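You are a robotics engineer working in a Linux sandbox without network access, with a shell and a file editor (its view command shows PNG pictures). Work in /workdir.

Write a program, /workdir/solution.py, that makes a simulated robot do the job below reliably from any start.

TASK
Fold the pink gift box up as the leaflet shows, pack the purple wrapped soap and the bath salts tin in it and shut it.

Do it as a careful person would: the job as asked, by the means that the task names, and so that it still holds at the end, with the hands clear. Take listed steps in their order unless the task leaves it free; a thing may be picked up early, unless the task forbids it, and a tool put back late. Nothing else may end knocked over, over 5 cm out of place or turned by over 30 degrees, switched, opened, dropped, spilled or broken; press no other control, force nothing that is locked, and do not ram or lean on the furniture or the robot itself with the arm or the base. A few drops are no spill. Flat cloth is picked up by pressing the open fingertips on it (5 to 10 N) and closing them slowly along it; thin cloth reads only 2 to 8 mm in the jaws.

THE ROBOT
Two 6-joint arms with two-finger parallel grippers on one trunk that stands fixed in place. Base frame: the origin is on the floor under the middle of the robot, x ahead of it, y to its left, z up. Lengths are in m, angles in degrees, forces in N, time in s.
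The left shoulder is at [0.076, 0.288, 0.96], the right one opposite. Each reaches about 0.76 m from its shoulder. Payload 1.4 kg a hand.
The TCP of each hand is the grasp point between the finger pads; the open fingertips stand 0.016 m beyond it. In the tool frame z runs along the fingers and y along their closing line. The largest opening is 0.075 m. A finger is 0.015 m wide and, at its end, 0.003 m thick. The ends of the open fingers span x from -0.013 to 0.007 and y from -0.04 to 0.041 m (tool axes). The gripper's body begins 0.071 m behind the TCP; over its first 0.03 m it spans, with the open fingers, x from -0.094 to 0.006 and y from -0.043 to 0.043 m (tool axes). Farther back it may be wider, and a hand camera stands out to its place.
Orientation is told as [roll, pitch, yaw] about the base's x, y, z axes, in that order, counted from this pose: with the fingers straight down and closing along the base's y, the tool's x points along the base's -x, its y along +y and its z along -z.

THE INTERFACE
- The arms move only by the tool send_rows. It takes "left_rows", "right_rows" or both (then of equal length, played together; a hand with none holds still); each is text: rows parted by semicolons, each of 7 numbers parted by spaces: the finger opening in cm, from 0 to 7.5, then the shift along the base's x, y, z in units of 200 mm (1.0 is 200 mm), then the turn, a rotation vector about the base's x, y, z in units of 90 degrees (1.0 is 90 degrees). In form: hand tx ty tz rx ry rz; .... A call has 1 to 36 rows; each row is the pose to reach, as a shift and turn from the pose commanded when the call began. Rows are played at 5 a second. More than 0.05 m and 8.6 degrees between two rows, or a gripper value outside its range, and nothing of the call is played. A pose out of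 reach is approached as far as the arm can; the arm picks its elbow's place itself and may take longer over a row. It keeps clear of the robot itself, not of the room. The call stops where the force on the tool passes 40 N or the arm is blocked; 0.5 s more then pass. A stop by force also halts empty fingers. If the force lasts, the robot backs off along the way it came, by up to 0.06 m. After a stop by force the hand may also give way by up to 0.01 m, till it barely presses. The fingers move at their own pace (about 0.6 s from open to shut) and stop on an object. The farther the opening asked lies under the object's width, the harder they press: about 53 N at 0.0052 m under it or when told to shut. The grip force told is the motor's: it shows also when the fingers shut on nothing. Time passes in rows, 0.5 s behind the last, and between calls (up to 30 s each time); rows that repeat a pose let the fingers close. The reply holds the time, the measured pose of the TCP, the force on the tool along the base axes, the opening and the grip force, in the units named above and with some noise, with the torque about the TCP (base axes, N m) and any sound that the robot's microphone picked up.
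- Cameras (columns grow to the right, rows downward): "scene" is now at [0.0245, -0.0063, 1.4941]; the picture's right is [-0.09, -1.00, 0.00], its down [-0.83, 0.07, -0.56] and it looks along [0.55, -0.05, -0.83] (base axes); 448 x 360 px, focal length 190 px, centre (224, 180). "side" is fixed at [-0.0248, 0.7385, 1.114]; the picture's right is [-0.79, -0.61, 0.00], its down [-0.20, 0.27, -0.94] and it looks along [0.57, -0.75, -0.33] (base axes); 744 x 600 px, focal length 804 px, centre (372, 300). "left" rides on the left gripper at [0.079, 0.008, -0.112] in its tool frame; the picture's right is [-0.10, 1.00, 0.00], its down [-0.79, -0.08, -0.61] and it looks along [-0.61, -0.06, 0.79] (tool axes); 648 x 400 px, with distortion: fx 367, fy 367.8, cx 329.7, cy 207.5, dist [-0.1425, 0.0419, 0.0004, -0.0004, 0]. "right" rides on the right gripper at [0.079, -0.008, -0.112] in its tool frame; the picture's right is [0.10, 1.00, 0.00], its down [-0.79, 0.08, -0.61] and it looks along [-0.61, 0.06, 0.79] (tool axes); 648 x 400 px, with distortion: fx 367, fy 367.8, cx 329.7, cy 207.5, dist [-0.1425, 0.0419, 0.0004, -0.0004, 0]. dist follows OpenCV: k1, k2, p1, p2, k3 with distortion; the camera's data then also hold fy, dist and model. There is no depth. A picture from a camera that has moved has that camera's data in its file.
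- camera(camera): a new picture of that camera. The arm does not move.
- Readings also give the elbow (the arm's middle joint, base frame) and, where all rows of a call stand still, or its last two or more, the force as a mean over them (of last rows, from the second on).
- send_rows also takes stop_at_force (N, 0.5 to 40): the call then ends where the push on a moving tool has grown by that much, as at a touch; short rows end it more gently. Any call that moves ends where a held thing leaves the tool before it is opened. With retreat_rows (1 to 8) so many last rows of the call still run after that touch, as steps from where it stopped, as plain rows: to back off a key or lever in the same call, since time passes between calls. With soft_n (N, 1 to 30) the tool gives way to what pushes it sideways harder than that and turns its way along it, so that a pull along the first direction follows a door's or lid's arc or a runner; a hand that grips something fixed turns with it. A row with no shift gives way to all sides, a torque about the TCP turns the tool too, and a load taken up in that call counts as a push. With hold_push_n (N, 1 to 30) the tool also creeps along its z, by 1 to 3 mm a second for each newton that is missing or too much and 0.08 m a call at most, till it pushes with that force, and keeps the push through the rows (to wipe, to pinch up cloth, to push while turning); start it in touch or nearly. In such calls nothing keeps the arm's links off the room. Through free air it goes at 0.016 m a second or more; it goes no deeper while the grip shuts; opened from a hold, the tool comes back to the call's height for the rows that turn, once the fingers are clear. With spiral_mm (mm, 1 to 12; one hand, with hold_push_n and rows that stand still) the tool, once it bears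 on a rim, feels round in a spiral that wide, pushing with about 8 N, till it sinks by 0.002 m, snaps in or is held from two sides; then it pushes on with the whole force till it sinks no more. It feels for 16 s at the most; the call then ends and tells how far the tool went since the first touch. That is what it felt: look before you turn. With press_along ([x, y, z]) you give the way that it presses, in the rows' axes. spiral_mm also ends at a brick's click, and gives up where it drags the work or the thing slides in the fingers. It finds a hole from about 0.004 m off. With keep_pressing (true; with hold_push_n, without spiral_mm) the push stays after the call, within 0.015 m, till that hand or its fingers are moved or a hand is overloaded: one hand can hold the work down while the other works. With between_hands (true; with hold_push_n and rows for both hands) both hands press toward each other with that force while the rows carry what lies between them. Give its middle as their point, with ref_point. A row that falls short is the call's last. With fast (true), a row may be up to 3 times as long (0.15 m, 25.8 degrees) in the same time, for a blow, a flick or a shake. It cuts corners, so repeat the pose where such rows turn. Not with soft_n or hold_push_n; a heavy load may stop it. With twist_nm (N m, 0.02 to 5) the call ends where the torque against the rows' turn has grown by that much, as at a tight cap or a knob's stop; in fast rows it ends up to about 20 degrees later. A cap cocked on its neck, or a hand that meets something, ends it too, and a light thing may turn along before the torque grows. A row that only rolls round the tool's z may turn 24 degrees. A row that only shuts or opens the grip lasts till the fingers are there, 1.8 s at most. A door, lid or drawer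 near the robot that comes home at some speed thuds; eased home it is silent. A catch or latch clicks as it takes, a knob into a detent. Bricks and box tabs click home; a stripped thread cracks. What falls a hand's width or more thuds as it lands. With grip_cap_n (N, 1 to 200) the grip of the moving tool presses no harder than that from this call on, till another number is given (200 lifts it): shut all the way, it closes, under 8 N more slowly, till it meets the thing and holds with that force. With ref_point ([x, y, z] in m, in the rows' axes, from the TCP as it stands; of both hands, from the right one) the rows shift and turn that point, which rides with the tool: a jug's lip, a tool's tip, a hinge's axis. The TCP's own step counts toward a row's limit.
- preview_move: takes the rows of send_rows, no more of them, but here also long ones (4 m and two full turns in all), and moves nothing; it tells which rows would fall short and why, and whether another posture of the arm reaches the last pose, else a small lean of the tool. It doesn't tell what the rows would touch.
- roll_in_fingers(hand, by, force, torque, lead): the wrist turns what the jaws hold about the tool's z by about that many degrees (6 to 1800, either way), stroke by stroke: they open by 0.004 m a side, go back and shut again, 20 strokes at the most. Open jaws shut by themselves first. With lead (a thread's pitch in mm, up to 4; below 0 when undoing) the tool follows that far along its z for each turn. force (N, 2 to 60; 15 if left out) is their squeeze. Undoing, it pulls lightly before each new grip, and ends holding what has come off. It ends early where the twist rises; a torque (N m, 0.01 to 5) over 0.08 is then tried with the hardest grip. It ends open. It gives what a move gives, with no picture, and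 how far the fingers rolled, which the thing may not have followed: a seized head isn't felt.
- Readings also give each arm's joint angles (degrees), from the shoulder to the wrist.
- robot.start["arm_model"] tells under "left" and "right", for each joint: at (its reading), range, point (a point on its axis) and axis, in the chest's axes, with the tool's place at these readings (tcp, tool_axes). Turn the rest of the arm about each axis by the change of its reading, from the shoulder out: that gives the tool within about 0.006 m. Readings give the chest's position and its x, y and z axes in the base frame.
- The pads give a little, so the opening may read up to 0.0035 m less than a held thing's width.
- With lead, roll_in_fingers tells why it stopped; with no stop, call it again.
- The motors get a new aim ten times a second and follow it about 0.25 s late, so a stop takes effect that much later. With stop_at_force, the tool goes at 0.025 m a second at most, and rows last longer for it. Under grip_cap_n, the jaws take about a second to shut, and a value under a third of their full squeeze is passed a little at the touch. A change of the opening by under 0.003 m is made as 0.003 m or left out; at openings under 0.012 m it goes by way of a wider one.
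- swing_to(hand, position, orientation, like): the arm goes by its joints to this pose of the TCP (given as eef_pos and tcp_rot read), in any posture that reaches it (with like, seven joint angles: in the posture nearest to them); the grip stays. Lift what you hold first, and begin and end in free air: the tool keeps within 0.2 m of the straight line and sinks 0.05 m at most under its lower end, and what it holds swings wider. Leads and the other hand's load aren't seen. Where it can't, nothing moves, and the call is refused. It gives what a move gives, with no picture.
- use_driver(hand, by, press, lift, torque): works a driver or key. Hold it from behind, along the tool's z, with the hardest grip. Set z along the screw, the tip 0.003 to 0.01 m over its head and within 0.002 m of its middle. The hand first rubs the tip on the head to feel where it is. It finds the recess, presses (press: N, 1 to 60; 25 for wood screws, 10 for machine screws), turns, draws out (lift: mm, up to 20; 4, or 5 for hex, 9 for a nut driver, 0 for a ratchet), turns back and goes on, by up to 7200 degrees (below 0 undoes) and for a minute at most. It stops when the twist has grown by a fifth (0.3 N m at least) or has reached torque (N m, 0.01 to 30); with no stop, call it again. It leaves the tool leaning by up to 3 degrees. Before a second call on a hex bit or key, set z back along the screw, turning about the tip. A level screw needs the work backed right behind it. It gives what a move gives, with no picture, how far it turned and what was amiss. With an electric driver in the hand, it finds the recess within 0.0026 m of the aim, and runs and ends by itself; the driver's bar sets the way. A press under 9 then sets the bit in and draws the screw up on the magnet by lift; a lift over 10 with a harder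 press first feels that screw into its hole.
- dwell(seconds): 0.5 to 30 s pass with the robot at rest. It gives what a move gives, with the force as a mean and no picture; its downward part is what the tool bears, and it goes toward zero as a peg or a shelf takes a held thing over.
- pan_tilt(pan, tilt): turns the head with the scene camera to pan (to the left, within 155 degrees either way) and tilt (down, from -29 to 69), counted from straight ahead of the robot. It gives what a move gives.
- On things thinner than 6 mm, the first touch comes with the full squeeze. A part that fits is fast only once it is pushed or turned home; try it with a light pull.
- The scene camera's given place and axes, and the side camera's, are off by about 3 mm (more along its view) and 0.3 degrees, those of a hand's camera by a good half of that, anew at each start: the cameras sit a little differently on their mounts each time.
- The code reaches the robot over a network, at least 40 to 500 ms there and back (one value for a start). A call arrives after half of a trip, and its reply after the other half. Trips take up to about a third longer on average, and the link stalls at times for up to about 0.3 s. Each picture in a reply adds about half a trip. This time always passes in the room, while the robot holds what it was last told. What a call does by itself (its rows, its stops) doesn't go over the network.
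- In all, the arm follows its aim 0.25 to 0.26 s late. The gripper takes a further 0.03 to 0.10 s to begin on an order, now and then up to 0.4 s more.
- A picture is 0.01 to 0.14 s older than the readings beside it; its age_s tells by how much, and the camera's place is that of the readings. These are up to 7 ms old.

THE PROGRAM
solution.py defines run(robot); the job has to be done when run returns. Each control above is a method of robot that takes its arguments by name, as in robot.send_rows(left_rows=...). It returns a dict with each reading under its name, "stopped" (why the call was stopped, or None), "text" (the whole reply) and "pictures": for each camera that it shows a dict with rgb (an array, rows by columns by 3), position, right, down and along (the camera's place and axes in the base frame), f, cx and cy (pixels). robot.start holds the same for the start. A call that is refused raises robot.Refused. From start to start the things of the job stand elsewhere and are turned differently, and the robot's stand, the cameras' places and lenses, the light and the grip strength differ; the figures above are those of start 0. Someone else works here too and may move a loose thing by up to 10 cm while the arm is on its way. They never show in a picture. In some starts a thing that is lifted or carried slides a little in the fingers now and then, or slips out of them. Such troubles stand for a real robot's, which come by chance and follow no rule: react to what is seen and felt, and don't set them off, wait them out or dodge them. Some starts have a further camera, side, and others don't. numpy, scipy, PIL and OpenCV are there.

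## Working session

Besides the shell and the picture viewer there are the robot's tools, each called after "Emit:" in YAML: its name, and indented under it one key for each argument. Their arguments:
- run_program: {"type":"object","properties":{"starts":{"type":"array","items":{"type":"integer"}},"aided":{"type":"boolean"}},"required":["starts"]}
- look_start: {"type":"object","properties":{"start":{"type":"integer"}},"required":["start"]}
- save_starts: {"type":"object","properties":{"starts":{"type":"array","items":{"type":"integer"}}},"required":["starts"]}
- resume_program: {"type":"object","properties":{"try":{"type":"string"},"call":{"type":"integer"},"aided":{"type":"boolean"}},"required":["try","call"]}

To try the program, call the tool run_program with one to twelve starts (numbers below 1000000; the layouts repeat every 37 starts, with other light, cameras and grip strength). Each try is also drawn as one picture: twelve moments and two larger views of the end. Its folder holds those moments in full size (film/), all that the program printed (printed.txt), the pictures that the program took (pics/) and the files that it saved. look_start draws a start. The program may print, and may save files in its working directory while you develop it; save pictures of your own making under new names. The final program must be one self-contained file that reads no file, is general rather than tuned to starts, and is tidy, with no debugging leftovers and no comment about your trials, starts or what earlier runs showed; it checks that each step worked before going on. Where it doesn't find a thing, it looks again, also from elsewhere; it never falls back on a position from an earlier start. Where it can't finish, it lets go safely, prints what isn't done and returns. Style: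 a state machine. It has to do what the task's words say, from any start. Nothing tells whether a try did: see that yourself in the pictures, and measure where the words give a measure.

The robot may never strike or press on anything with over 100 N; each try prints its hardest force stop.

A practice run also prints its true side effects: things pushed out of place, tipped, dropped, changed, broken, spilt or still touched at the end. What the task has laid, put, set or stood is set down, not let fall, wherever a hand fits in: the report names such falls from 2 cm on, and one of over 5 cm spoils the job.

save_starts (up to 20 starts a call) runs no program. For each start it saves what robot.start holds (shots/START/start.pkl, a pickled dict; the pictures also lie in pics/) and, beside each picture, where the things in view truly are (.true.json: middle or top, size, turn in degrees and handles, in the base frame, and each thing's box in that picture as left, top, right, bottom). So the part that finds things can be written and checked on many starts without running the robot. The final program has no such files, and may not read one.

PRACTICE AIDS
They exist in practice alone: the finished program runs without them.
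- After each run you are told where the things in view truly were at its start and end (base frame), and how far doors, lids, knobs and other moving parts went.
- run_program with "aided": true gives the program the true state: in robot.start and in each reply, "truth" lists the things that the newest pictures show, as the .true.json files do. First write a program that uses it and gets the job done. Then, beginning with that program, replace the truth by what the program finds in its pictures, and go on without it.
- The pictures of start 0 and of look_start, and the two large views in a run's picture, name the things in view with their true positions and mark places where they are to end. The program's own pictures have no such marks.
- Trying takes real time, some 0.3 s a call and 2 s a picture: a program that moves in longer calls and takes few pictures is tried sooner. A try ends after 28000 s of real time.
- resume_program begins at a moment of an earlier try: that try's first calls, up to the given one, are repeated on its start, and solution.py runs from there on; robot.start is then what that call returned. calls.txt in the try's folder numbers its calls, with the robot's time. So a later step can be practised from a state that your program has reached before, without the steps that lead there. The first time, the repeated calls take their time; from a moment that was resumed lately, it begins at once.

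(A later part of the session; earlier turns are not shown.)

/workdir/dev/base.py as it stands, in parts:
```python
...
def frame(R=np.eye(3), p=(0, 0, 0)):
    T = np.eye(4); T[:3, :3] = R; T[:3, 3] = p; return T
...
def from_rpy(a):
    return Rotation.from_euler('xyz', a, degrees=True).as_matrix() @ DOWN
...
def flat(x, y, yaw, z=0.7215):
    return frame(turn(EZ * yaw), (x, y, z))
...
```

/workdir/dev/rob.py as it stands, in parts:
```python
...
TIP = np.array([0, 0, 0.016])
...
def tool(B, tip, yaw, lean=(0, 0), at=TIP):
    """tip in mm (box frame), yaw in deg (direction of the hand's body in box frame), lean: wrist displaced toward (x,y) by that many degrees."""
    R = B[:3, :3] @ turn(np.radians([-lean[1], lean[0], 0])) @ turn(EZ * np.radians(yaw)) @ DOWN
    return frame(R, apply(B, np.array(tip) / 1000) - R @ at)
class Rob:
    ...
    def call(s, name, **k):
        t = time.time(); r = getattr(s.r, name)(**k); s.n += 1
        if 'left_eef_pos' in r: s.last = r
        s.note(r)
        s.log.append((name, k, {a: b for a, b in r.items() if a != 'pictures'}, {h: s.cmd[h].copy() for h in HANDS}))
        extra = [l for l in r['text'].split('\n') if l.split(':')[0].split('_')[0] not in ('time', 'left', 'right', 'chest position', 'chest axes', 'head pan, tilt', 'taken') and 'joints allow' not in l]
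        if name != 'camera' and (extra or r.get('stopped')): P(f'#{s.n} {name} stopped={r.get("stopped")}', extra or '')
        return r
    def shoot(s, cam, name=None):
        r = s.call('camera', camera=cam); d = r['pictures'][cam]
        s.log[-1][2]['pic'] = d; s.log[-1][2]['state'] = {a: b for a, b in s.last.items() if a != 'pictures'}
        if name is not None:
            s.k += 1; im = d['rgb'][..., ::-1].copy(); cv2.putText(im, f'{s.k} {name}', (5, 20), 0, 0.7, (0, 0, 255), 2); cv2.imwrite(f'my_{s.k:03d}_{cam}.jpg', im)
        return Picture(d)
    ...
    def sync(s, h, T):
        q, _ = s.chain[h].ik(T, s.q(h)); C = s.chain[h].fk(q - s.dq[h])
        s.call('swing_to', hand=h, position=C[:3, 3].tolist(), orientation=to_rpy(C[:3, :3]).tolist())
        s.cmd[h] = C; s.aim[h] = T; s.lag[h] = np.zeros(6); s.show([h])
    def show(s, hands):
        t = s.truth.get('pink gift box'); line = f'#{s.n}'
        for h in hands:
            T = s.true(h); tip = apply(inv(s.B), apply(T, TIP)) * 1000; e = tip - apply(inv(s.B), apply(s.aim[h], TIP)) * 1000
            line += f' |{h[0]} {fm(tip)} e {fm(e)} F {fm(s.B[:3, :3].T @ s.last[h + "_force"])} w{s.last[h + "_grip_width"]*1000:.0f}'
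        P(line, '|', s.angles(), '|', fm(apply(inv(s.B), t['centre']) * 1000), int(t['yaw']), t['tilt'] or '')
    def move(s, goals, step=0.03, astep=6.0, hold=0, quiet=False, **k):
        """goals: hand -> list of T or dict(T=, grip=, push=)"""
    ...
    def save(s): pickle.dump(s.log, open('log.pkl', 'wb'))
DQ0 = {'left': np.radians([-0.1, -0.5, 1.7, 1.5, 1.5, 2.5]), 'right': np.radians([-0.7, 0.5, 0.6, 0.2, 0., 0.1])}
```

View /workdir/view/a.png

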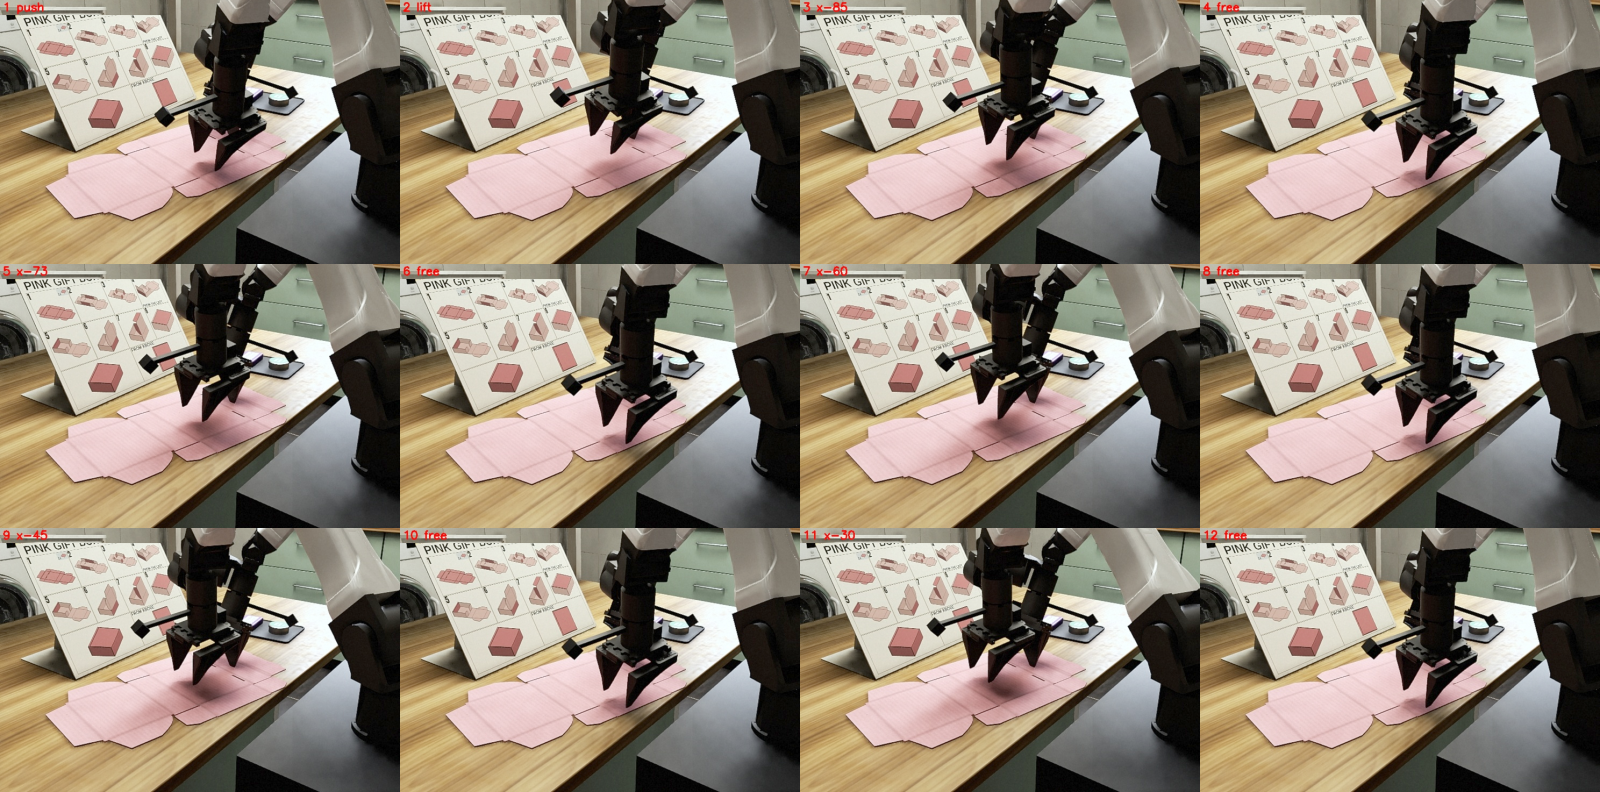

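```bash
cd /workdir; ls; ls dev runs; cat dev/base.py; cat dev/rob.py; cat dev/e5.py
```

```text
dev
pics
runs
shots
solution.py
start0
view
dev:
armmodel.py
base.py
cal.pkl
e1.py
e2.py
e3.py
e4.py
e5.py
flatfit.py
lib0.py
rect.py
rob.py
sheet.py
t1.py
t2.py
t3.py
t4.py

runs:
003_start0
004_start0
004_start18
004_start31
004_start32
005_start0
006_start0
007_start0
008_start0
import numpy as np
import cv2
from scipy.spatial.transform import Rotation
np.set_printoptions(precision=4, suppress=True, linewidth=220)
HANDS = ('left', 'right')
DOWN = np.diag([-1.0, 1.0, -1.0])
EX, EY, EZ = np.eye(3)

def unit(v):
    v = np.asarray(v, float); return v / np.linalg.norm(v)
def turn(v):
    return cv2.Rodrigues(np.asarray(v, float))[0]
def rotvec(R):
    return Rotation.from_matrix(R).as_rotvec()
def frame(R=np.eye(3), p=(0, 0, 0)):
    T = np.eye(4); T[:3, :3] = R; T[:3, 3] = p; return T
def inv(T):
    return frame(T[:3, :3].T, -T[:3, :3].T @ T[:3, 3])
def apply(T, P):
    return np.asarray(P, float) @ T[:3, :3].T + T[:3, 3]
def about(point, axis, angle):
    R = turn(np.asarray(axis, float) * angle); return frame(R, point - R @ point)
def from_rpy(a):
    return Rotation.from_euler('xyz', a, degrees=True).as_matrix() @ DOWN
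def to_rpy(R):
    return Rotation.from_matrix(R @ DOWN).as_euler('xyz', degrees=True)
def flat(x, y, yaw, z=0.7215):
    return frame(turn(EZ * yaw), (x, y, z))
def gap(A, B):
    return np.r_[A[:3, 3] - B[:3, 3], rotvec(A[:3, :3] @ B[:3, :3].T)]

class Chain:
    """Kinematics of one arm."""
    def __init__(s, model, chest):
        k = [i for i, (lo, hi) in enumerate(model['range']) if hi > lo]
        s.used = k
        s.q0 = np.radians(model['at'])[k]
        s.lo, s.hi = np.radians(model['range'])[k].T
        s.point = np.array(model['point'])[k] + chest
        s.axis = np.array([unit(model['axis'][i]) for i in k])
        u, _, vt = np.linalg.svd(np.array(model['tool_axes']).T)
        s.tool = frame(u @ vt, np.array(model['tcp']) + chest)
    def links(s, q):
        T = np.eye(4); out = []
        for p, a, d in zip(s.point, s.axis, q - s.q0):
            T = T @ about(p, a, d); out.append(T)
        return out
    def fk(s, q):
        return s.links(q)[-1] @ s.tool
    def jac(s, q):
        L = s.links(q); T = L[-1] @ s.tool
        A = np.array([M[:3, :3] @ a for M, a in zip(L, s.axis)])
        P = np.array([apply(M, p) for M, p in zip(L, s.point)])
        return T, np.hstack([np.cross(A, T[:3, 3] - P), A]).T
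    def ik(s, goal, q, its=30):
        q = q.copy(); w = np.array([1, 1, 1, .2, .2, .2])
        for _ in range(its):
            T, J = s.jac(q); e = gap(goal, T) * w
            if np.linalg.norm(e) < 2e-5: break
            J = J * w[:, None]
            d = np.linalg.solve(J.T @ J + 1e-5 * np.eye(6), J.T @ e)
            q = np.clip(q + d * min(1, 0.4 / np.abs(d).max()), s.lo, s.hi)
        return q, np.linalg.norm(e)

class Picture:
    def __init__(s, d):
        s.rgb = d['rgb']
        u, _, vt = np.linalg.svd(np.array([d['right'], d['down'], d['along']], float).T)
        s.pose = frame(u @ vt, d['position'])
        s.f = np.array([d['f'], d.get('fy', d['f'])]); s.c = np.array([d['cx'], d['cy']]) - 0.5
        s.k = np.array(d.get('dist', np.zeros(5)), float)
        s.h, s.w = s.rgb.shape[:2]
    def project(s, P):
        """P in the camera's frame."""
        z = np.maximum(P[..., 2], 1e-3); x, y = P[..., 0] / z, P[..., 1] / z
        r2 = np.minimum(x * x + y * y, 4.0); k1, k2, p1, p2, k3 = s.k
        g = 1 + r2 * (k1 + r2 * (k2 + r2 * k3))
        return np.stack([x * g + 2 * p1 * x * y + p2 * (r2 + 2 * x * x), y * g + p1 * (r2 + 2 * y * y) + 2 * p2 * x * y], -1) * s.f + s.c
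    def rays(s, uv):
        K = np.array([[s.f[0], 0, s.c[0]], [0, s.f[1], s.c[1]], [0, 0, 1]])
        n = cv2.undistortPointsIter(np.asarray(uv, float).reshape(-1, 1, 2), K, s.k, None, None, (3, 20, 1e-6))[:, 0]
        return np.c_[n, np.ones(len(n))]
    def sample(s, img, uv):
        uv = np.asarray(uv, np.float32)
        return cv2.remap(img, uv[..., 0], uv[..., 1], cv2.INTER_LINEAR, borderMode=cv2.BORDER_REPLICATE)
    def inside(s, uv, m=2):
        return (uv[..., 0] > m) & (uv[..., 0] < s.w - 1 - m) & (uv[..., 1] > m) & (uv[..., 1] < s.h - 1 - m)
import time, pickle
LAG = np.radians([0.25, 0.8, 0.5, 0.5, 0.45, 0.38])
KP = np.array([80, 80, 80, 10, 10, 10.0])
TIP = np.array([0, 0, 0.016])
OUT = open('out.txt', 'w')
def P(*a): print(*a, file=OUT, flush=True)
def fm(v): return ','.join(str(int(round(x))) for x in v)
def tool(B, tip, yaw, lean=(0, 0), at=TIP):
    """tip in mm (box frame), yaw in deg (direction of the hand's body in box frame), lean: wrist displaced toward (x,y) by that many degrees."""
    R = B[:3, :3] @ turn(np.radians([-lean[1], lean[0], 0])) @ turn(EZ * np.radians(yaw)) @ DOWN
    return frame(R, apply(B, np.array(tip) / 1000) - R @ at)
class Rob:
    def __init__(s, robot, dq=None):
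        s.r = robot; s.last = robot.start; s.n = 0; s.log = []; s.truth = {}
        s.model = ARM_MODEL
        s.chain = {h: Chain(s.model[h], np.array([0, 0, 0.96])) for h in HANDS}
        s.dq = dq or {h: np.zeros(6) for h in HANDS}
        s.cmd = {h: s.read(h) for h in HANDS}
        s.aim = {h: s.true(h) for h in HANDS}
        s.lag = {h: np.zeros(6) for h in HANDS}
        s.push = {h: np.zeros(3) for h in HANDS}
        s.grip = {h: min(0.075, s.last[h + '_grip_width']) for h in HANDS}
        s.note(robot.start); s.B = np.eye(4); s.k = 0
    def note(s, r):
        for t in r.get('truth', []): s.truth[t['name'].replace('pink gift box ', '')] = t
    def read(s, h): return frame(from_rpy(s.last[h + '_tcp_rot']), s.last[h + '_eef_pos'])
    def q(s, h): return s.chain[h].ik(s.read(h), np.radians(s.last[h + '_joint angles'])[s.chain[h].used])[0]
    def true(s, h): return s.chain[h].fk(s.q(h) + s.dq[h])
    def call(s, name, **k):
        t = time.time(); r = getattr(s.r, name)(**k); s.n += 1
        if 'left_eef_pos' in r: s.last = r
        s.note(r)
        s.log.append((name, k, {a: b for a, b in r.items() if a != 'pictures'}, {h: s.cmd[h].copy() for h in HANDS}))
        extra = [l for l in r['text'].split('\n') if l.split(':')[0].split('_')[0] not in ('time', 'left', 'right', 'chest position', 'chest axes', 'head pan, tilt', 'taken') and 'joints allow' not in l]
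        if name != 'camera' and (extra or r.get('stopped')): P(f'#{s.n} {name} stopped={r.get("stopped")}', extra or '')
        return r
    def shoot(s, cam, name=None):
        r = s.call('camera', camera=cam); d = r['pictures'][cam]
        s.log[-1][2]['pic'] = d; s.log[-1][2]['state'] = {a: b for a, b in s.last.items() if a != 'pictures'}
        if name is not None:
            s.k += 1; im = d['rgb'][..., ::-1].copy(); cv2.putText(im, f'{s.k} {name}', (5, 20), 0, 0.7, (0, 0, 255), 2); cv2.imwrite(f'my_{s.k:03d}_{cam}.jpg', im)
        return Picture(d)
    def angles(s):
        return ' '.join(f"{''.join(w[0] for w in k.split()) if k != 'lid' else k}={t['now']:.0f}" for k, t in sorted(s.truth.items()) if 'now' in t and abs(t['now']) > 2.5)
    def box(s):
        t = s.truth['pink gift box']; c = np.array(t['centre']); a = np.radians(t['yaw'])
        return flat(c[0], c[1], a)
    def sync(s, h, T):
        q, _ = s.chain[h].ik(T, s.q(h)); C = s.chain[h].fk(q - s.dq[h])
        s.call('swing_to', hand=h, position=C[:3, 3].tolist(), orientation=to_rpy(C[:3, :3]).tolist())
        s.cmd[h] = C; s.aim[h] = T; s.lag[h] = np.zeros(6); s.show([h])
    def show(s, hands):
        t = s.truth.get('pink gift box'); line = f'#{s.n}'
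        for h in hands:
            T = s.true(h); tip = apply(inv(s.B), apply(T, TIP)) * 1000; e = tip - apply(inv(s.B), apply(s.aim[h], TIP)) * 1000
            line += f' |{h[0]} {fm(tip)} e {fm(e)} F {fm(s.B[:3, :3].T @ s.last[h + "_force"])} w{s.last[h + "_grip_width"]*1000:.0f}'
        P(line, '|', s.angles(), '|', fm(apply(inv(s.B), t['centre']) * 1000), int(t['yaw']), t['tilt'] or '')
    def move(s, goals, step=0.03, astep=6.0, hold=0, quiet=False, **k):
        """goals: hand -> list of T or dict(T=, grip=, push=)"""
        paths = {h: [] for h in goals}
        cur = {h: dict(T=s.aim[h], grip=s.grip[h], push=s.push[h]) for h in goals}
        for i in range(max(len(g) for g in goals.values())):
            tg = {h: g[min(i, len(g) - 1)] for h, g in goals.items()}
            tg = {h: {**cur[h], **(t if isinstance(t, dict) else dict(T=t))} for h, t in tg.items()}
            g = {h: gap(tg[h]['T'] @ frame(p=TIP), cur[h]['T'] @ frame(p=TIP)) for h in goals}
            n = int(np.ceil(max(max(np.linalg.norm(v[:3]) / step, np.degrees(np.linalg.norm(v[3:])) / astep, np.linalg.norm(tg[h]['push'] - cur[h]['push']) / 3, 1e-6) for h, v in g.items())))
            for h in goals:
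                A = cur[h]['T'] @ frame(p=TIP)
                paths[h] += [(frame(turn(g[h][3:] * j / n) @ A[:3, :3], A[:3, 3] + g[h][:3] * j / n) @ frame(p=-TIP), tg[h]['grip'], cur[h]['push'] + (np.array(tg[h]['push']) - cur[h]['push']) * j / n) for j in range(1, n + 1)]
                cur[h] = tg[h]; cur[h]['push'] = np.array(cur[h]['push'], float)
        cmds = {}
        for h in goals:
            paths[h] += [paths[h][-1]] * hold
            ch = s.chain[h]; q, _ = ch.ik(s.aim[h], s.q(h) + s.dq[h]); cmds[h] = []
            for T, g, F in paths[h]:
                q1, e = ch.ik(T, q)
                if e > 1e-3: P('UNREACHABLE', h, e, np.degrees(q1))
                s.lag[h] = np.clip(s.lag[h] + 3 * (q1 - q), -LAG, LAG); q = q1
                Tq, J = ch.jac(q)
                qc = q - s.dq[h] + s.lag[h] + J.T @ np.r_[F, np.cross(Tq[:3, :3] @ TIP, F)] / KP
                cmds[h].append((ch.fk(np.clip(qc, ch.lo + 0.03, ch.hi - 0.03)), g))
            s.aim[h], s.grip[h], s.push[h] = paths[h][-1]
        for a in range(0, len(next(iter(paths.values()))), 36):
            args = {}
            for h in goals:
                A = s.cmd[h]
                args[h + '_rows'] = '; '.join(' '.join(f'{x:.5f}' for x in [g * 100, *(gap(T, A) / np.repeat([0.2, np.pi / 2], 3))]) for T, g in cmds[h][a:a + 36])
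                s.cmd[h] = cmds[h][a:a + 36][-1][0]
            r = s.call('send_rows', **args, **k)
            if r['stopped'] or 'out of reach' in r['text']:
                for h in goals: s.cmd[h] = s.read(h); s.aim[h] = s.true(h); s.push[h] = np.zeros(3)
                break
        if not quiet: s.show(list(goals))
        return r
    def save(s): pickle.dump(s.log, open('log.pkl', 'wb'))
DQ0 = {'left': np.radians([-0.1, -0.5, 1.7, 1.5, 1.5, 2.5]), 'right': np.radians([-0.7, 0.5, 0.6, 0.2, 0., 0.1])}
def run(robot):
    b = Rob(robot, DQ0); B = b.B = flat(0.4622, 0.098, np.radians(-13.6))
    L = lambda *g, **k: b.move({'left': list(g)}, **k)
    R = lambda *g, **k: b.move({'right': list(g)}, **k)
    F = lambda *f: B[:3, :3] @ np.array(f, float)
    b.sync('left', tool(B, (-110, 60, 120), -60, (0, 0)))
    b.sync('right', frame(from_rpy([0, 0, 20]), (0.36, -0.15, 0.85)))
    b.shoot('side')
    R(dict(T=tool(B, (0, -95, 15), 20, (0, -25)), grip=0.0), quiet=True)
    R(tool(B, (0, -95, 1.5), 20, (0, -25)), step=0.005, quiet=True)
    R(dict(push=F(0, 0, -15)))
    w = 0.06; at = TIP + [0, -w / 2, 0]
    t = lambda x, z, y=40: tool(B, (x, y, z), -90, (-8, 8), at)
    L(dict(T=t(-141, 60), grip=w), t(-141, 12), quiet=True)
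    L(t(-140, -0.5), step=0.005, quiet=True)
    L(dict(push=F(0, 0, -2)), t(-134, -0.5), dict(push=F(4, 0, -1)), step=0.003)
    b.shoot('side', 'push')
    arc = lambda a, r=51, d=2: t(-81.5 - r * np.cos(np.radians(a)), -d + r * np.sin(np.radians(a)))
    for a in (0, 10, 20, 30, 40):
        L(dict(T=arc(a), push=F(4 * np.cos(np.radians(a)), 0, 0)), step=0.003)
    b.shoot('side', 'lift')
    L(dict(T=arc(55, 45), push=F(0, 0, 0)), step=0.003)
    L(t(-104, 25), step=0.003)
    for x in (-85, -73, -60, -45, -30):
        L(t(x, 25 if x < -50 else 15), step=0.004, hold=3)
        b.shoot('side', f'x{x}')
        L(t(-145, 10), step=0.01); b.call('dwell', seconds=3); b.show(['left'])
        b.shoot('side', f'free')
        L(t(-125, 8), t(-105, 22), step=0.005, quiet=True)
    L(t(-145, 10), step=0.01)
    for i in range(2): b.call('dwell', seconds=20); b.show(['left'])
    b.save()
```

View /workdir/start0/pics/000_side.png

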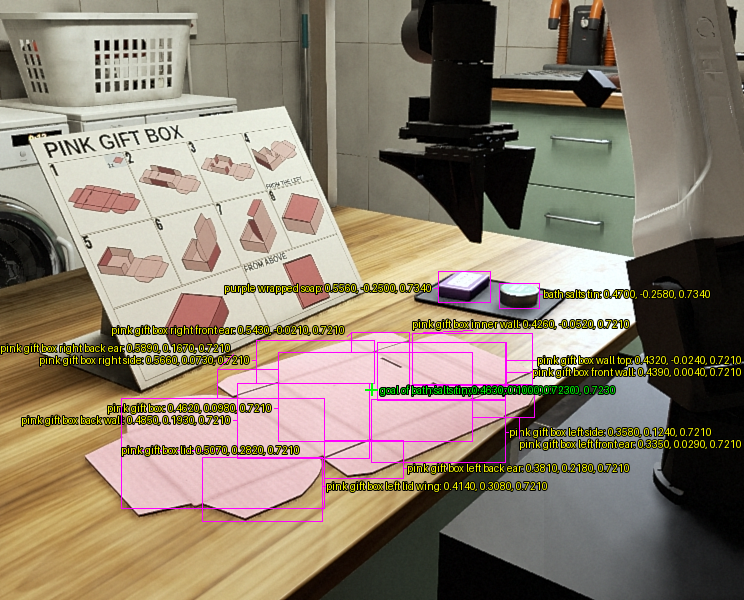

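```bash
cd /workdir; cat dev/e4.py; cat runs/007_start0/out.txt | head -60; echo; cat runs/008_start0/out.txt | head -20; cat dev/sheet.py; cat dev/flatfit.py
```

```text
def run(robot):
    b = Rob(robot, DQ0); B = b.B = flat(0.4622, 0.098, np.radians(-13.6))
    L = lambda *g, **k: b.move({'left': list(g)}, **k)
    R = lambda *g, **k: b.move({'right': list(g)}, **k)
    F = lambda *f: B[:3, :3] @ np.array(f, float)
    b.sync('left', tool(B, (0, 30, 120), 0, (0, 15)))
    b.sync('right', frame(from_rpy([0, 0, 0]), (0.38, -0.15, 0.85)))
    b.shoot('scene')
    L(dict(T=tool(B, (0, 20, 15), 0, (0, 20)), grip=0.0), quiet=True)
    L(tool(B, (0, 20, 1.5), 0, (0, 20)), step=0.005, quiet=True)
    L(dict(push=F(0, 0, -15)))
    for name, w, lean, f in (('open5', 0.05, 5, 4), ('open30', 0.05, 30, 4), ('open55', 0.04, 55, 4), ('open65', 0.04, 65, 4), ('closed50', 0, 50, 4), ('open5', 0.05, 5, 7)):
        P(name)
        at = TIP + [0, -w / 2, 0]
        t = lambda y, z, x=0: tool(B, (x, y, z), 0, (0, -lean), at)
        R(dict(T=t(-188, 60), grip=w), t(-188, 12), quiet=True)
        R(t(-186, -0.5), step=0.005, quiet=True)
        R(dict(push=F(0, 0, -2)))
        R(t(-179, -0.5), dict(push=F(0, f, -2)), step=0.003)
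        b.shoot('right', name + 'push')
        for a in (0, 4, 10, 20):
            R(dict(T=t(-129 - 49 * np.cos(np.radians(a)), -0.5 + 49 * np.sin(np.radians(a))), push=F(0, f, 0)), step=0.002)
        b.shoot('right', name + 'lift')
        R(dict(T=t(-195, 25), push=F(0, 0, 0)), t(-195, 60), step=0.01)
        if b.truth['inner wall']['now'] + b.truth['front wall']['now'] + b.truth['wall top']['now'] > 3:
            R(dict(T=tool(B, (0, -165, 60), 0), grip=0), tool(B, (0, -165, 0), 0), dict(push=F(0, 0, -3)), dict(T=tool(B, (0, -165, 60), 0), push=F(0, 0, 0)), step=0.01)
    b.save()
#1 |l -3,30,121 e -3,0,1 F -7,0,-1 w75 |  | 0,0,-1 -14 
#2 |r -18,-260,118 e 3,1,6 F 1,1,1 w75 |  | 0,0,-1 -14 
#6 |l -1,22,-3 e -1,2,-5 F 0,0,16 w0 |  | 0,0,-1 -14 
open5
#9 |r 1,-161,-3 e 1,0,-4 F 1,0,1 w50 |  | 0,0,-1 -14 
#10 |r -3,-155,-4 e -3,-1,-5 F -4,-7,1 w50 |  | 0,0,-1 -14 
#12 |r -2,-155,-2 e -2,-2,-4 F -1,-5,0 w50 |  | 0,0,-1 -14 
#13 |r -2,-155,1 e -2,-2,-4 F 0,-3,-2 w50 |  | 0,1,-1 -14 
#14 |r -2,-154,9 e -2,-2,-1 F 1,-3,-1 w50 | fw=4 | 0,1,-1 -14 
#15 |r -2,-153,16 e -2,-3,-2 F -2,-6,-2 w50 | fw=6 iw=4 wt=4 | 0,1,-1 -14 
#17 |r -1,-171,62 e -1,-1,0 F -1,-1,-1 w50 |  | 0,1,-1 -14 
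open30
#20 |r -2,-166,7 e -2,-2,-5 F 1,-1,2 w50 |  | 0,1,-1 -14 
#21 |r -1,-158,8 e -1,-1,-4 F -2,-5,1 w50 |  | 0,1,-1 -14 
#23 |r -1,-158,9 e -1,-2,-3 F -3,-6,0 w50 |  | 0,1,-1 -14 
#24 |r -1,-158,11 e -1,-2,-4 F 3,-3,-2 w50 |  | 0,1,-1 -14 
#25 |r 0,-157,18 e 0,-2,-3 F 1,-3,-1 w50 | fw=4 | 0,1,-1 -14 
#26 |r 0,-156,25 e 0,-3,-3 F -1,-4,-2 w50 | fw=6 iw=3 wt=4 | 0,1,-1 -14 
#28 |r 0,-173,72 e 0,0,0 F -1,0,-1 w50 |  | 0,1,-1 -14 
open55
#31 |r -1,-175,13 e -1,0,-3 F 2,-1,0 w40 |  | 0,1,-1 -14 
#32 |r 1,-169,13 e 1,-1,-3 F -1,-5,2 w40 |  | 0,1,-1 -14 
#34 |r 1,-168,13 e 1,-2,-3 F -1,-5,1 w40 |  | 0,1,-1 -14 
#35 |r -2,-163,19 e -2,4,0 F 0,1,-1 w40 |  | 0,1,-1 -14 
#36 |r -1,-158,29 e -1,8,5 F 1,0,-2 w40 |  | 0,1,-1 -14 
#37 |r 1,-156,38 e 1,8,5 F 2,0,0 w40 |  | 0,1,-1 -14 
#39 |r -1,-184,76 e -1,0,-1 F 2,1,-2 w40 |  | 0,1,-1 -14 
open65
#42 |r 0,-177,14 e 0,0,-3 F -1,-2,4 w40 |  | 0,1,-1 -14 
#43 |r 1,-171,15 e 1,-1,-3 F -2,-6,2 w40 |  | 0,1,-1 -14 
#45 |r 2,-171,15 e 2,-2,-3 F -2,-7,3 w40 |  | 0,1,-1 -14 
#46 |r 1,-171,18 e 1,-2,-3 F 2,-4,-4 w40 |  | 0,1,-1 -14 
#47 |r 1,-171,23 e 1,-2,-4 F 3,-5,-3 w40 |  | 0,1,-1 -14 
#48 |r -3,-162,34 e -3,5,0 F 0,0,-1 w40 |  | 0,1,-1 -14 
#50 |r -1,-187,77 e -1,-1,-1 F 1,1,-2 w40 |  | 0,1,-1 -14 
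closed50
#53 |r 0,-188,-5 e 0,-2,-4 F 0,-2,3 w0 |  | 0,1,-1 -14 
#54 |r 0,-181,-5 e 0,-2,-4 F 0,-7,4 w0 |  | 0,1,-1 -14 
#56 |r 0,-181,-4 e 0,-3,-3 F -3,-6,1 w0 |  | 0,1,-1 -14 
#57 |r 0,-180,-1 e 0,-2,-4 F 2,-4,-2 w0 |  | 0,1,-1 -14 
#58 |r -2,-169,12 e -2,9,4 F 2,0,-2 w0 |  | 0,1,-1 -14 
#59 |r -1,-167,21 e -1,8,5 F 1,0,-1 w0 |  | 0,1,-1 -14 
#61 |r -3,-195,61 e -3,0,1 F 2,2,-2 w0 |  | 0,1,-1 -14 
open5
#64 |r 2,-161,-2 e 2,0,-4 F -2,-2,2 w50 |  | 0,1,-1 -14 
#65 |r -1,-153,-3 e -1,1,-4 F -5,-10,2 w51 |  | 0,1,-1 -14 
#67 |r -1,-153,0 e -1,1,-2 F -3,-10,1 w51 |  | -1,2,-1 -14 
#68 |r 0,-152,1 e 0,1,-4 F -1,-7,-1 w51 |  | -1,2,-1 -14 
#69 |r 0,-151,9 e 0,1,-1 F 1,-5,0 w51 | fw=5 iw=3 wt=3 | -1,2,-1 -14 
#70 |r 0,-149,18 e 0,1,0 F 0,-7,-1 w51 | fw=7 iw=5 wt=6 | -1,2,-1 -14 
#72 |r -1,-172,62 e -1,-2,-1 F -1,-2,-1 w50 |  | 0,2,-1 -14 

#1 |l -108,58,125 e 2,-2,5 F 1,-1,1 w75 |  | 0,0,-1 -14 
#2 |r -37,-263,118 e 4,2,5 F 0,-3,1 w75 |  | 0,0,-1 -14 
#6 |r 0,-97,-5 e 0,-2,-7 F 1,0,12 w0 |  | 0,0,0 -14 
#9 |l -75,34,14 e 29,-6,10 F -3,0,2 w60 |  | 0,0,0 -14 
#11 |l -69,33,14 e 34,-7,12 F -2,0,1 w60 |  | 0,0,0 -14 
#12 |l -65,34,25 e 37,-7,14 F 0,0,-2 w60 |  | 0,0,0 -14 
#13 |l -65,34,32 e 35,-7,12 F 0,-1,-2 w60 |  | 0,0,0 -14 
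#14 |l -65,34,39 e 31,-6,11 F -1,0,-2 w60 |  | 0,0,0 -14 
#15 |l -63,35,45 e 28,-5,10 F 0,0,-2 w60 |  | 0,0,0 -14 
#17 |l -78,39,38 e -1,-1,-1 F -2,0,1 w60 |  | 0,0,0 -14 
#18 |l -75,40,28 e -1,0,-1 F -2,0,1 w60 |  | 0,0,0 -14 
#19 |l -57,40,27 e -2,0,-2 F -2,0,0 w60 |  | 0,0,0 -14 
#21 |l -115,41,14 e 0,1,0 F 3,-1,-1 w60 |  | 0,0,0 -14 
#22 |l -115,41,14 e 0,1,0 F 2,1,-2 w60 |  | 0,0,0 -14 
#25 |l -45,40,28 e -1,-1,-2 F -2,0,1 w60 |  | 0,0,0 -14 
#27 |l -115,41,14 e 0,1,0 F 3,0,0 w60 |  | 0,0,0 -14 
#28 |l -115,41,14 e 0,1,0 F 2,0,-2 w60 |  | 0,0,0 -14 
#31 |l -31,40,28 e -1,0,-1 F -3,1,0 w60 |  | 0,0,0 -14 
#33 |l -115,41,14 e 0,1,0 F 3,-1,-2 w60 |  | 0,0,0 -14 
#34 |l -115,41,14 e 0,1,0 F 3,1,-2 w60 |  | 0,0,0 -14 
import sys,glob,cv2,numpy as np
d=sys.argv[1]; cols=int(sys.argv[2]) if len(sys.argv)>2 else 4; sel=sys.argv[3] if len(sys.argv)>3 else ''
fs=sorted(glob.glob(d+'/my_*.jpg'))
if sel:
    if sel[0].isdigit():
        keep=set()
        for p in sel.split(','):
            a=p.split('-'); keep|=set(range(int(a[0]),int(a[-1])+1))
        fs=[f for f in fs if int(f.split('my_')[1][:3]) in keep]
    else: fs=[f for f in fs if sel in f]
W=int(sys.argv[4]) if len(sys.argv)>4 else 1600
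w=W//cols; h=int(w*0.66); ims=[]
for f in fs:
    im=cv2.imread(f)
    if 'side' in f:
        lab=im[:28,:300].copy(); im=im[109:].copy(); im[:28,:300]=lab
    im=((im/255.)**0.8*255).astype(np.uint8)
    ims.append(cv2.resize(im,(w,h),interpolation=cv2.INTER_AREA))
while len(ims)%cols: ims.append(ims[0]*0)
cv2.imwrite('/workdir/view/a.png',np.vstack([np.hstack(ims[i:i+cols]) for i in range(0,len(ims),cols)]))
HALF = np.array([(0,-177.5),(28,-177.5),(28.5,-180),(60.5,-180),(61,-177.5),(76,-177.5),(78,-129.3),(78.5,-122.6),(81.5,-122.6),(81.5,-68.2),
  (84.3,-68.2),(84.3,-126.5),(121,-126.5),(131.3,-106.5),(131.3,-68.2),(132.7,-68.2),(132.7,68.2),(131.3,68.2),(131.3,106),(121,126.5),(84.3,126.5),(84.3,68.2),
  (81,68.2),(81,122.7),(77.1,122.7),(77.1,128.5),(86,131),(96,140),(105,151),(113,163),(120.5,176),(120.5,233),(77.1,248),(77.1,255.6),(72,255.6),(61,298),(0,298)]) / 1000
SLOT = np.array([(26.5,-66.5),(26.5,-61.5),(62.5,-61.5),(62.5,-66.5)]) / 1000
def edge_points(half=None, slot=None, step=0.005):
    half = HALF if half is None else half; slot = SLOT if slot is None else slot
    segs = list(zip(half[:-1], half[1:])) + list(zip(slot, np.roll(slot, -1, 0)))
    P, N, I = [], [], []
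    for i, (a, b) in enumerate(segs):
        L = np.linalg.norm(b - a)
        if L < 0.008: continue
        d = (b - a) / L
        for t in np.linspace(0.003, L - 0.003, max(2, int(L / step))):
            for m in (1, -1):
                p = a + d * t
                P.append([m * p[0], p[1], 0.0015]); N.append([m * d[1], -d[0], 0]); I.append(i)
    return np.array(P), np.array(N), np.array(I)
EP, EN, EI = edge_points()
def find_edges(pic, img, uv, n, reach):
    t = np.arange(-reach - 3, reach + 3.01, 0.5)
    tan = n[:, ::-1] * [1, -1]
    prof = sum(pic.sample(img, uv[:, None] + k * tan[:, None] + t[None, :, None] * n[:, None]) for k in (-1, 0, 1)) / 3
    g = prof[:, :-2] - prof[:, 2:]
    inner = np.minimum(prof[:, :-8], prof[:, 1:-7])
    g = g[:, 5:-5]; inner = inner[:, :g.shape[1]]; tt = t[6:-6]
    level = np.percentile(prof[:, 0], 70)
    sc = np.minimum(g / level, 0.25 + 0.1 * g / level) * np.clip((inner / level - 0.55) / 0.2, 0, 1) * np.exp(-0.5 * (tt / (0.9 * reach)) ** 2)
    j = np.clip(sc.argmax(1), 1, len(tt) - 2); r = np.arange(len(j))
    for _ in range(2):
        j = np.clip(j + (g[r, j + 1] > g[r, j]).astype(int) - (g[r, j - 1] > g[r, j]), 1, len(tt) - 2)
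    a, b, c = g[r, j - 1], g[r, j], g[r, j + 1]
    off = tt[j] + 0.5 * np.clip(0.5 * (a - c) / np.minimum(a - 2 * b + c, -1e-6), -1, 1)
    return off, sc[r, j] > 0.04
def fit_flat(pic, C, reaches=(24, 16, 10, 6, 4, 3, 3), prior=(0.02, 0.1)):
    """C: blank in camera's frame."""
    img = cv2.GaussianBlur(pic.rgb[..., 2].astype(np.float32), (0, 0), 0.7)
    C0 = C.copy()
    for reach in reaches:
        P = apply(C, EP); uv = pic.project(P)
        tan = pic.project(apply(C, EP + 1e-3 * np.cross(EZ, EN))) - uv
        n = tan[:, ::-1] * [1, -1]; n /= np.linalg.norm(n, axis=1)[:, None] + 1e-12
        n *= np.sign(np.sum(n * (pic.project(apply(C, EP + 1e-3 * EN)) - uv), 1))[:, None]
        vis = pic.inside(uv, 4) & (P[:, 2] > 0.03)
        off, ok = find_edges(pic, img, uv[vis], n[vis], reach)
        idx = np.flatnonzero(vis)[ok]; tgt = (uv[vis] + off[:, None] * n[vis])[ok]; n = n[idx]
        for it in range(5):
            P = apply(C, EP[idx]); u = pic.project(P); r = np.sum((tgt - u) * n, 1)
            G = np.stack([np.sum((pic.project(P + 1e-5 * e) - u) * n, 1) / 1e-5 for e in np.eye(3)], 1)
            J = np.c_[G, np.cross(P, G)]
            sig = max(0.4, reach / 6 * (2 if it < 2 else 1))
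            w = 1 / (1 + (r / sig) ** 2) ** (1 if it < 2 else 2) / (sig * 3) ** 2
            D = C @ inv(C0); e0 = np.r_[D[:3, 3], rotvec(D[:3, :3])]
            Lm = np.diag(1 / np.repeat(prior, 3) ** 2)
            H = J.T @ (J * w[:, None]) + Lm
            d = np.linalg.solve(H, J.T @ (w * r) - Lm @ e0)
            C = frame(turn(d[3:]), d[:3]) @ C
    good = np.abs(r) < 1.0
    return C, dict(n=int(good.sum()), of=int(vis.sum()), rms=float(np.sqrt(np.mean(r[good] ** 2))), idx=idx[good], tgt=tgt[good], H=H)
def draw_flat(pic, C, info=None, z=2):
    im = cv2.resize(pic.rgb[..., ::-1], None, fx=z, fy=z, interpolation=cv2.INTER_CUBIC)
    for u in pic.project(apply(C, EP)): cv2.circle(im, tuple(int(x) for x in (u + 0.5) * z), 1, (255, 0, 0), -1)
    if info:
        for u in info['tgt']: cv2.circle(im, tuple(int(x) for x in (u + 0.5) * z), 1, (0, 160, 0), -1)
    return im
```

```bash
cd /workdir; cat > dev/e6.py <<'EOF'
def run(robot):
    b = Rob(robot, DQ0); B = b.B = flat(0.4622, 0.098, np.radians(-13.6))
    L = lambda *g, **k: b.move({'left': list(g)}, **k)
    R = lambda *g, **k: b.move({'right': list(g)}, **k)
    F = lambda *f: B[:3, :3] @ np.array(f, float)
    b.sync('left', tool(B, (-110, 60, 120), -60, (0, 0)))
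    b.sync('right', frame(from_rpy([0, 0, 20]), (0.36, -0.15, 0.85)))
    b.shoot('side')
    R(dict(T=tool(B, (0, -95, 15), 20, (0, -25)), grip=0.0), quiet=True)
    R(tool(B, (0, -95, 1.5), 20, (0, -25)), step=0.005, quiet=True)
    R(dict(push=F(0, 0, -15)))
    w = 0.06; at = TIP + [0, -w / 2, 0]
    t = lambda x, z, y=30: tool(B, (x, y, z), -90, (-10, 0), at)
    L(dict(T=t(-143, 60), grip=w), t(-143, 12))
    L(t(-142, -3), step=0.005, hold=2)
    L(dict(push=F(0, 0, -3)), hold=2)
    b.shoot('left', 'down')
    L(t(-128, -3), step=0.003, hold=2)
    b.shoot('left', 'touch')
    L(dict(push=F(4, 0, -3)), step=0.003, hold=2)
    b.shoot('left', 'push')
    arc = lambda a, r=51, d=2: t(-81.5 - r * np.cos(np.radians(a)), -d + r * np.sin(np.radians(a)))
    for a in (0, 10, 20, 30, 40):
        L(dict(T=arc(a), push=F(4 * np.cos(np.radians(a)), 0, 0)), step=0.003)
        b.shoot('side')
    b.shoot('side', 'lift')
    L(dict(T=arc(55, 45), push=F(0, 0, 0)), step=0.003)
    L(t(-104, 25), step=0.003)
    for x in (-85, -73, -60, -45, -30):
        L(t(x, 25 if x < -50 else 15), step=0.004, hold=3)
        b.shoot('side', f'x{x}')
        L(t(-145, 10), step=0.01); b.call('dwell', seconds=3); b.show(['left'])
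        b.shoot('side', f'free')
        L(t(-125, 8), t(-105, 22), step=0.005, quiet=True)
    L(t(-145, 10), step=0.01)
    for i in range(2): b.call('dwell', seconds=20); b.show(['left'])
    b.save()
EOF
cat dev/base.py dev/armmodel.py dev/rob.py dev/e6.py > solution.py
```

```text
(no output)
```

Emit:
run_program:
  starts: [0]
  aided: true

```text
start 0: the program ran to its end; ended at 137 s after 60 calls; force stops 0; side effects: wj gift front is still touched; picture: runs/009_start0/film.png
truly, at the start (base frame, m): pink gift box middle [0.462, 0.098, 0.721], turned -14.0 degrees; purple wrapped soap middle [0.556, -0.25, 0.734], turned -80.0 degrees; pink gift box inside top [0.463, 0.1, 0.723], turned -14.0 degrees; bath salts tin middle [0.47, -0.258, 0.734], turned -84.0 degrees; pink gift box left side middle [0.358, 0.124, 0.721], turned to -0.0 degrees (shut 90.0, open 0.0); pink gift box left front ear middle [0.335, 0.029, 0.721], turned to -0.0 degrees (shut 90.0, open 0.0); pink gift box front wall middle [0.439, 0.004, 0.721], turned to -0.0 degrees (shut 90.0, open 0.0); pink gift box left back ear middle [0.381, 0.218, 0.721], turned to 0.0 degrees (shut 90.0, open 0.0); pink gift box wall top middle [0.432, -0.024, 0.721], turned to -0.0 degrees (shut 90.0, open 0.0); pink gift box inner wall middle [0.426, -0.052, 0.721], turned to -0.0 degrees (shut 90.0, open 0.0); pink gift box back wall middle [0.485, 0.193, 0.721], turned to -0.0 degrees (shut 90.0, open 0.0); pink gift box right side middle [0.566, 0.073, 0.721], turned to -0.0 degrees (shut 90.0, open 0.0); pink gift box right front ear middle [0.543, -0.021, 0.721], turned to -0.0 degrees (shut 90.0, open 0.0); pink gift box left lid wing middle [0.414, 0.308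, 0.721], turned to 0.0 degrees (shut 90.0, open 0.0); pink gift box lid middle [0.507, 0.282, 0.721], turned to 0.0 degrees (shut 90.0, open 0.0); pink gift box right back ear middle [0.589, 0.167, 0.721], turned to 0.0 degrees (shut 90.0, open 0.0)
truly, at the end (base frame, m): pink gift box middle [0.462, 0.098, 0.722], turned -14.0 degrees; purple wrapped soap middle [0.556, -0.25, 0.734], turned -80.0 degrees; pink gift box inside top [0.463, 0.1, 0.723], turned -14.0 degrees; bath salts tin middle [0.47, -0.258, 0.734], turned -84.0 degrees; pink gift box front wall middle [0.439, 0.004, 0.721], turned to -0.0 degrees (shut 90.0, open 0.0); pink gift box wall top middle [0.432, -0.024, 0.721], turned to 0.1 degrees (shut 90.0, open 0.0); pink gift box left side middle [0.358, 0.124, 0.722], turned to 0.0 degrees (shut 90.0, open 0.0); pink gift box inner wall middle [0.426, -0.052, 0.722], turned to -0.0 degrees (shut 90.0, open 0.0); pink gift box left back ear middle [0.381, 0.218, 0.722], turned to 0.0 degrees (shut 90.0, open 0.0); pink gift box right front ear middle [0.543, -0.021, 0.721], turned to 0.0 degrees (shut 90.0, open 0.0); pink gift box left front ear middle [0.335, 0.029, 0.722], turned to 0.0 degrees (shut 90.0, open 0.0); pink gift box back wall middle [0.485, 0.193, 0.722], turned to -0.0 degrees (shut 90.0, open 0.0); pink gift box right side middle [0.566, 0.073, 0.722], turned to 0.0 degrees (shut 90.0, open 0.0); pink gift box left lid wing middle [0.414, 0.308, 0.722], turned to -0.0 degrees (shut 90.0, open 0.0); pink gift box lid middle [0.507, 0.282, 0.722], turned to 0.0 degrees (shut 90.0, open 0.0); pink gift box right back ear middle [0.589, 0.167, 0.722], turned to -0.0 degrees (shut 90.0, open 0.0)
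truly, parts that move: pink gift box left side turns from 90 (shut) to 0 (open) degrees: -0 at the start, -0 to -0 on the way, 0 at the end; pink gift box left front ear turns from 90 (shut) to 0 (open) degrees: -0 at the start, -0 to -0 on the way, 0 at the end; pink gift box front wall turns from 90 (shut) to 0 (open) degrees: -0 at the start, -0 to -0 on the way, -0 at the end; pink gift box left back ear turns from 90 (shut) to 0 (open) degrees: 0 at the start, 0 to 0 on the way, 0 at the end; pink gift box wall top turns from 90 (shut) to 0 (open) degrees: -0 at the start, -0 to 0.1 on the way, 0.1 at the end; pink gift box inner wall turns from 90 (shut) to 0 (open) degrees: -0 at the start, -0 to -0 on the way, -0 at the end; pink gift box back wall turns from 90 (shut) to 0 (open) degrees: -0 at the start, -0 to -0 on the way, -0 at the end; pink gift box right side turns from 90 (shut) to 0 (open) degrees: -0 at the start, -0 to -0 on the way, 0 at the end
```

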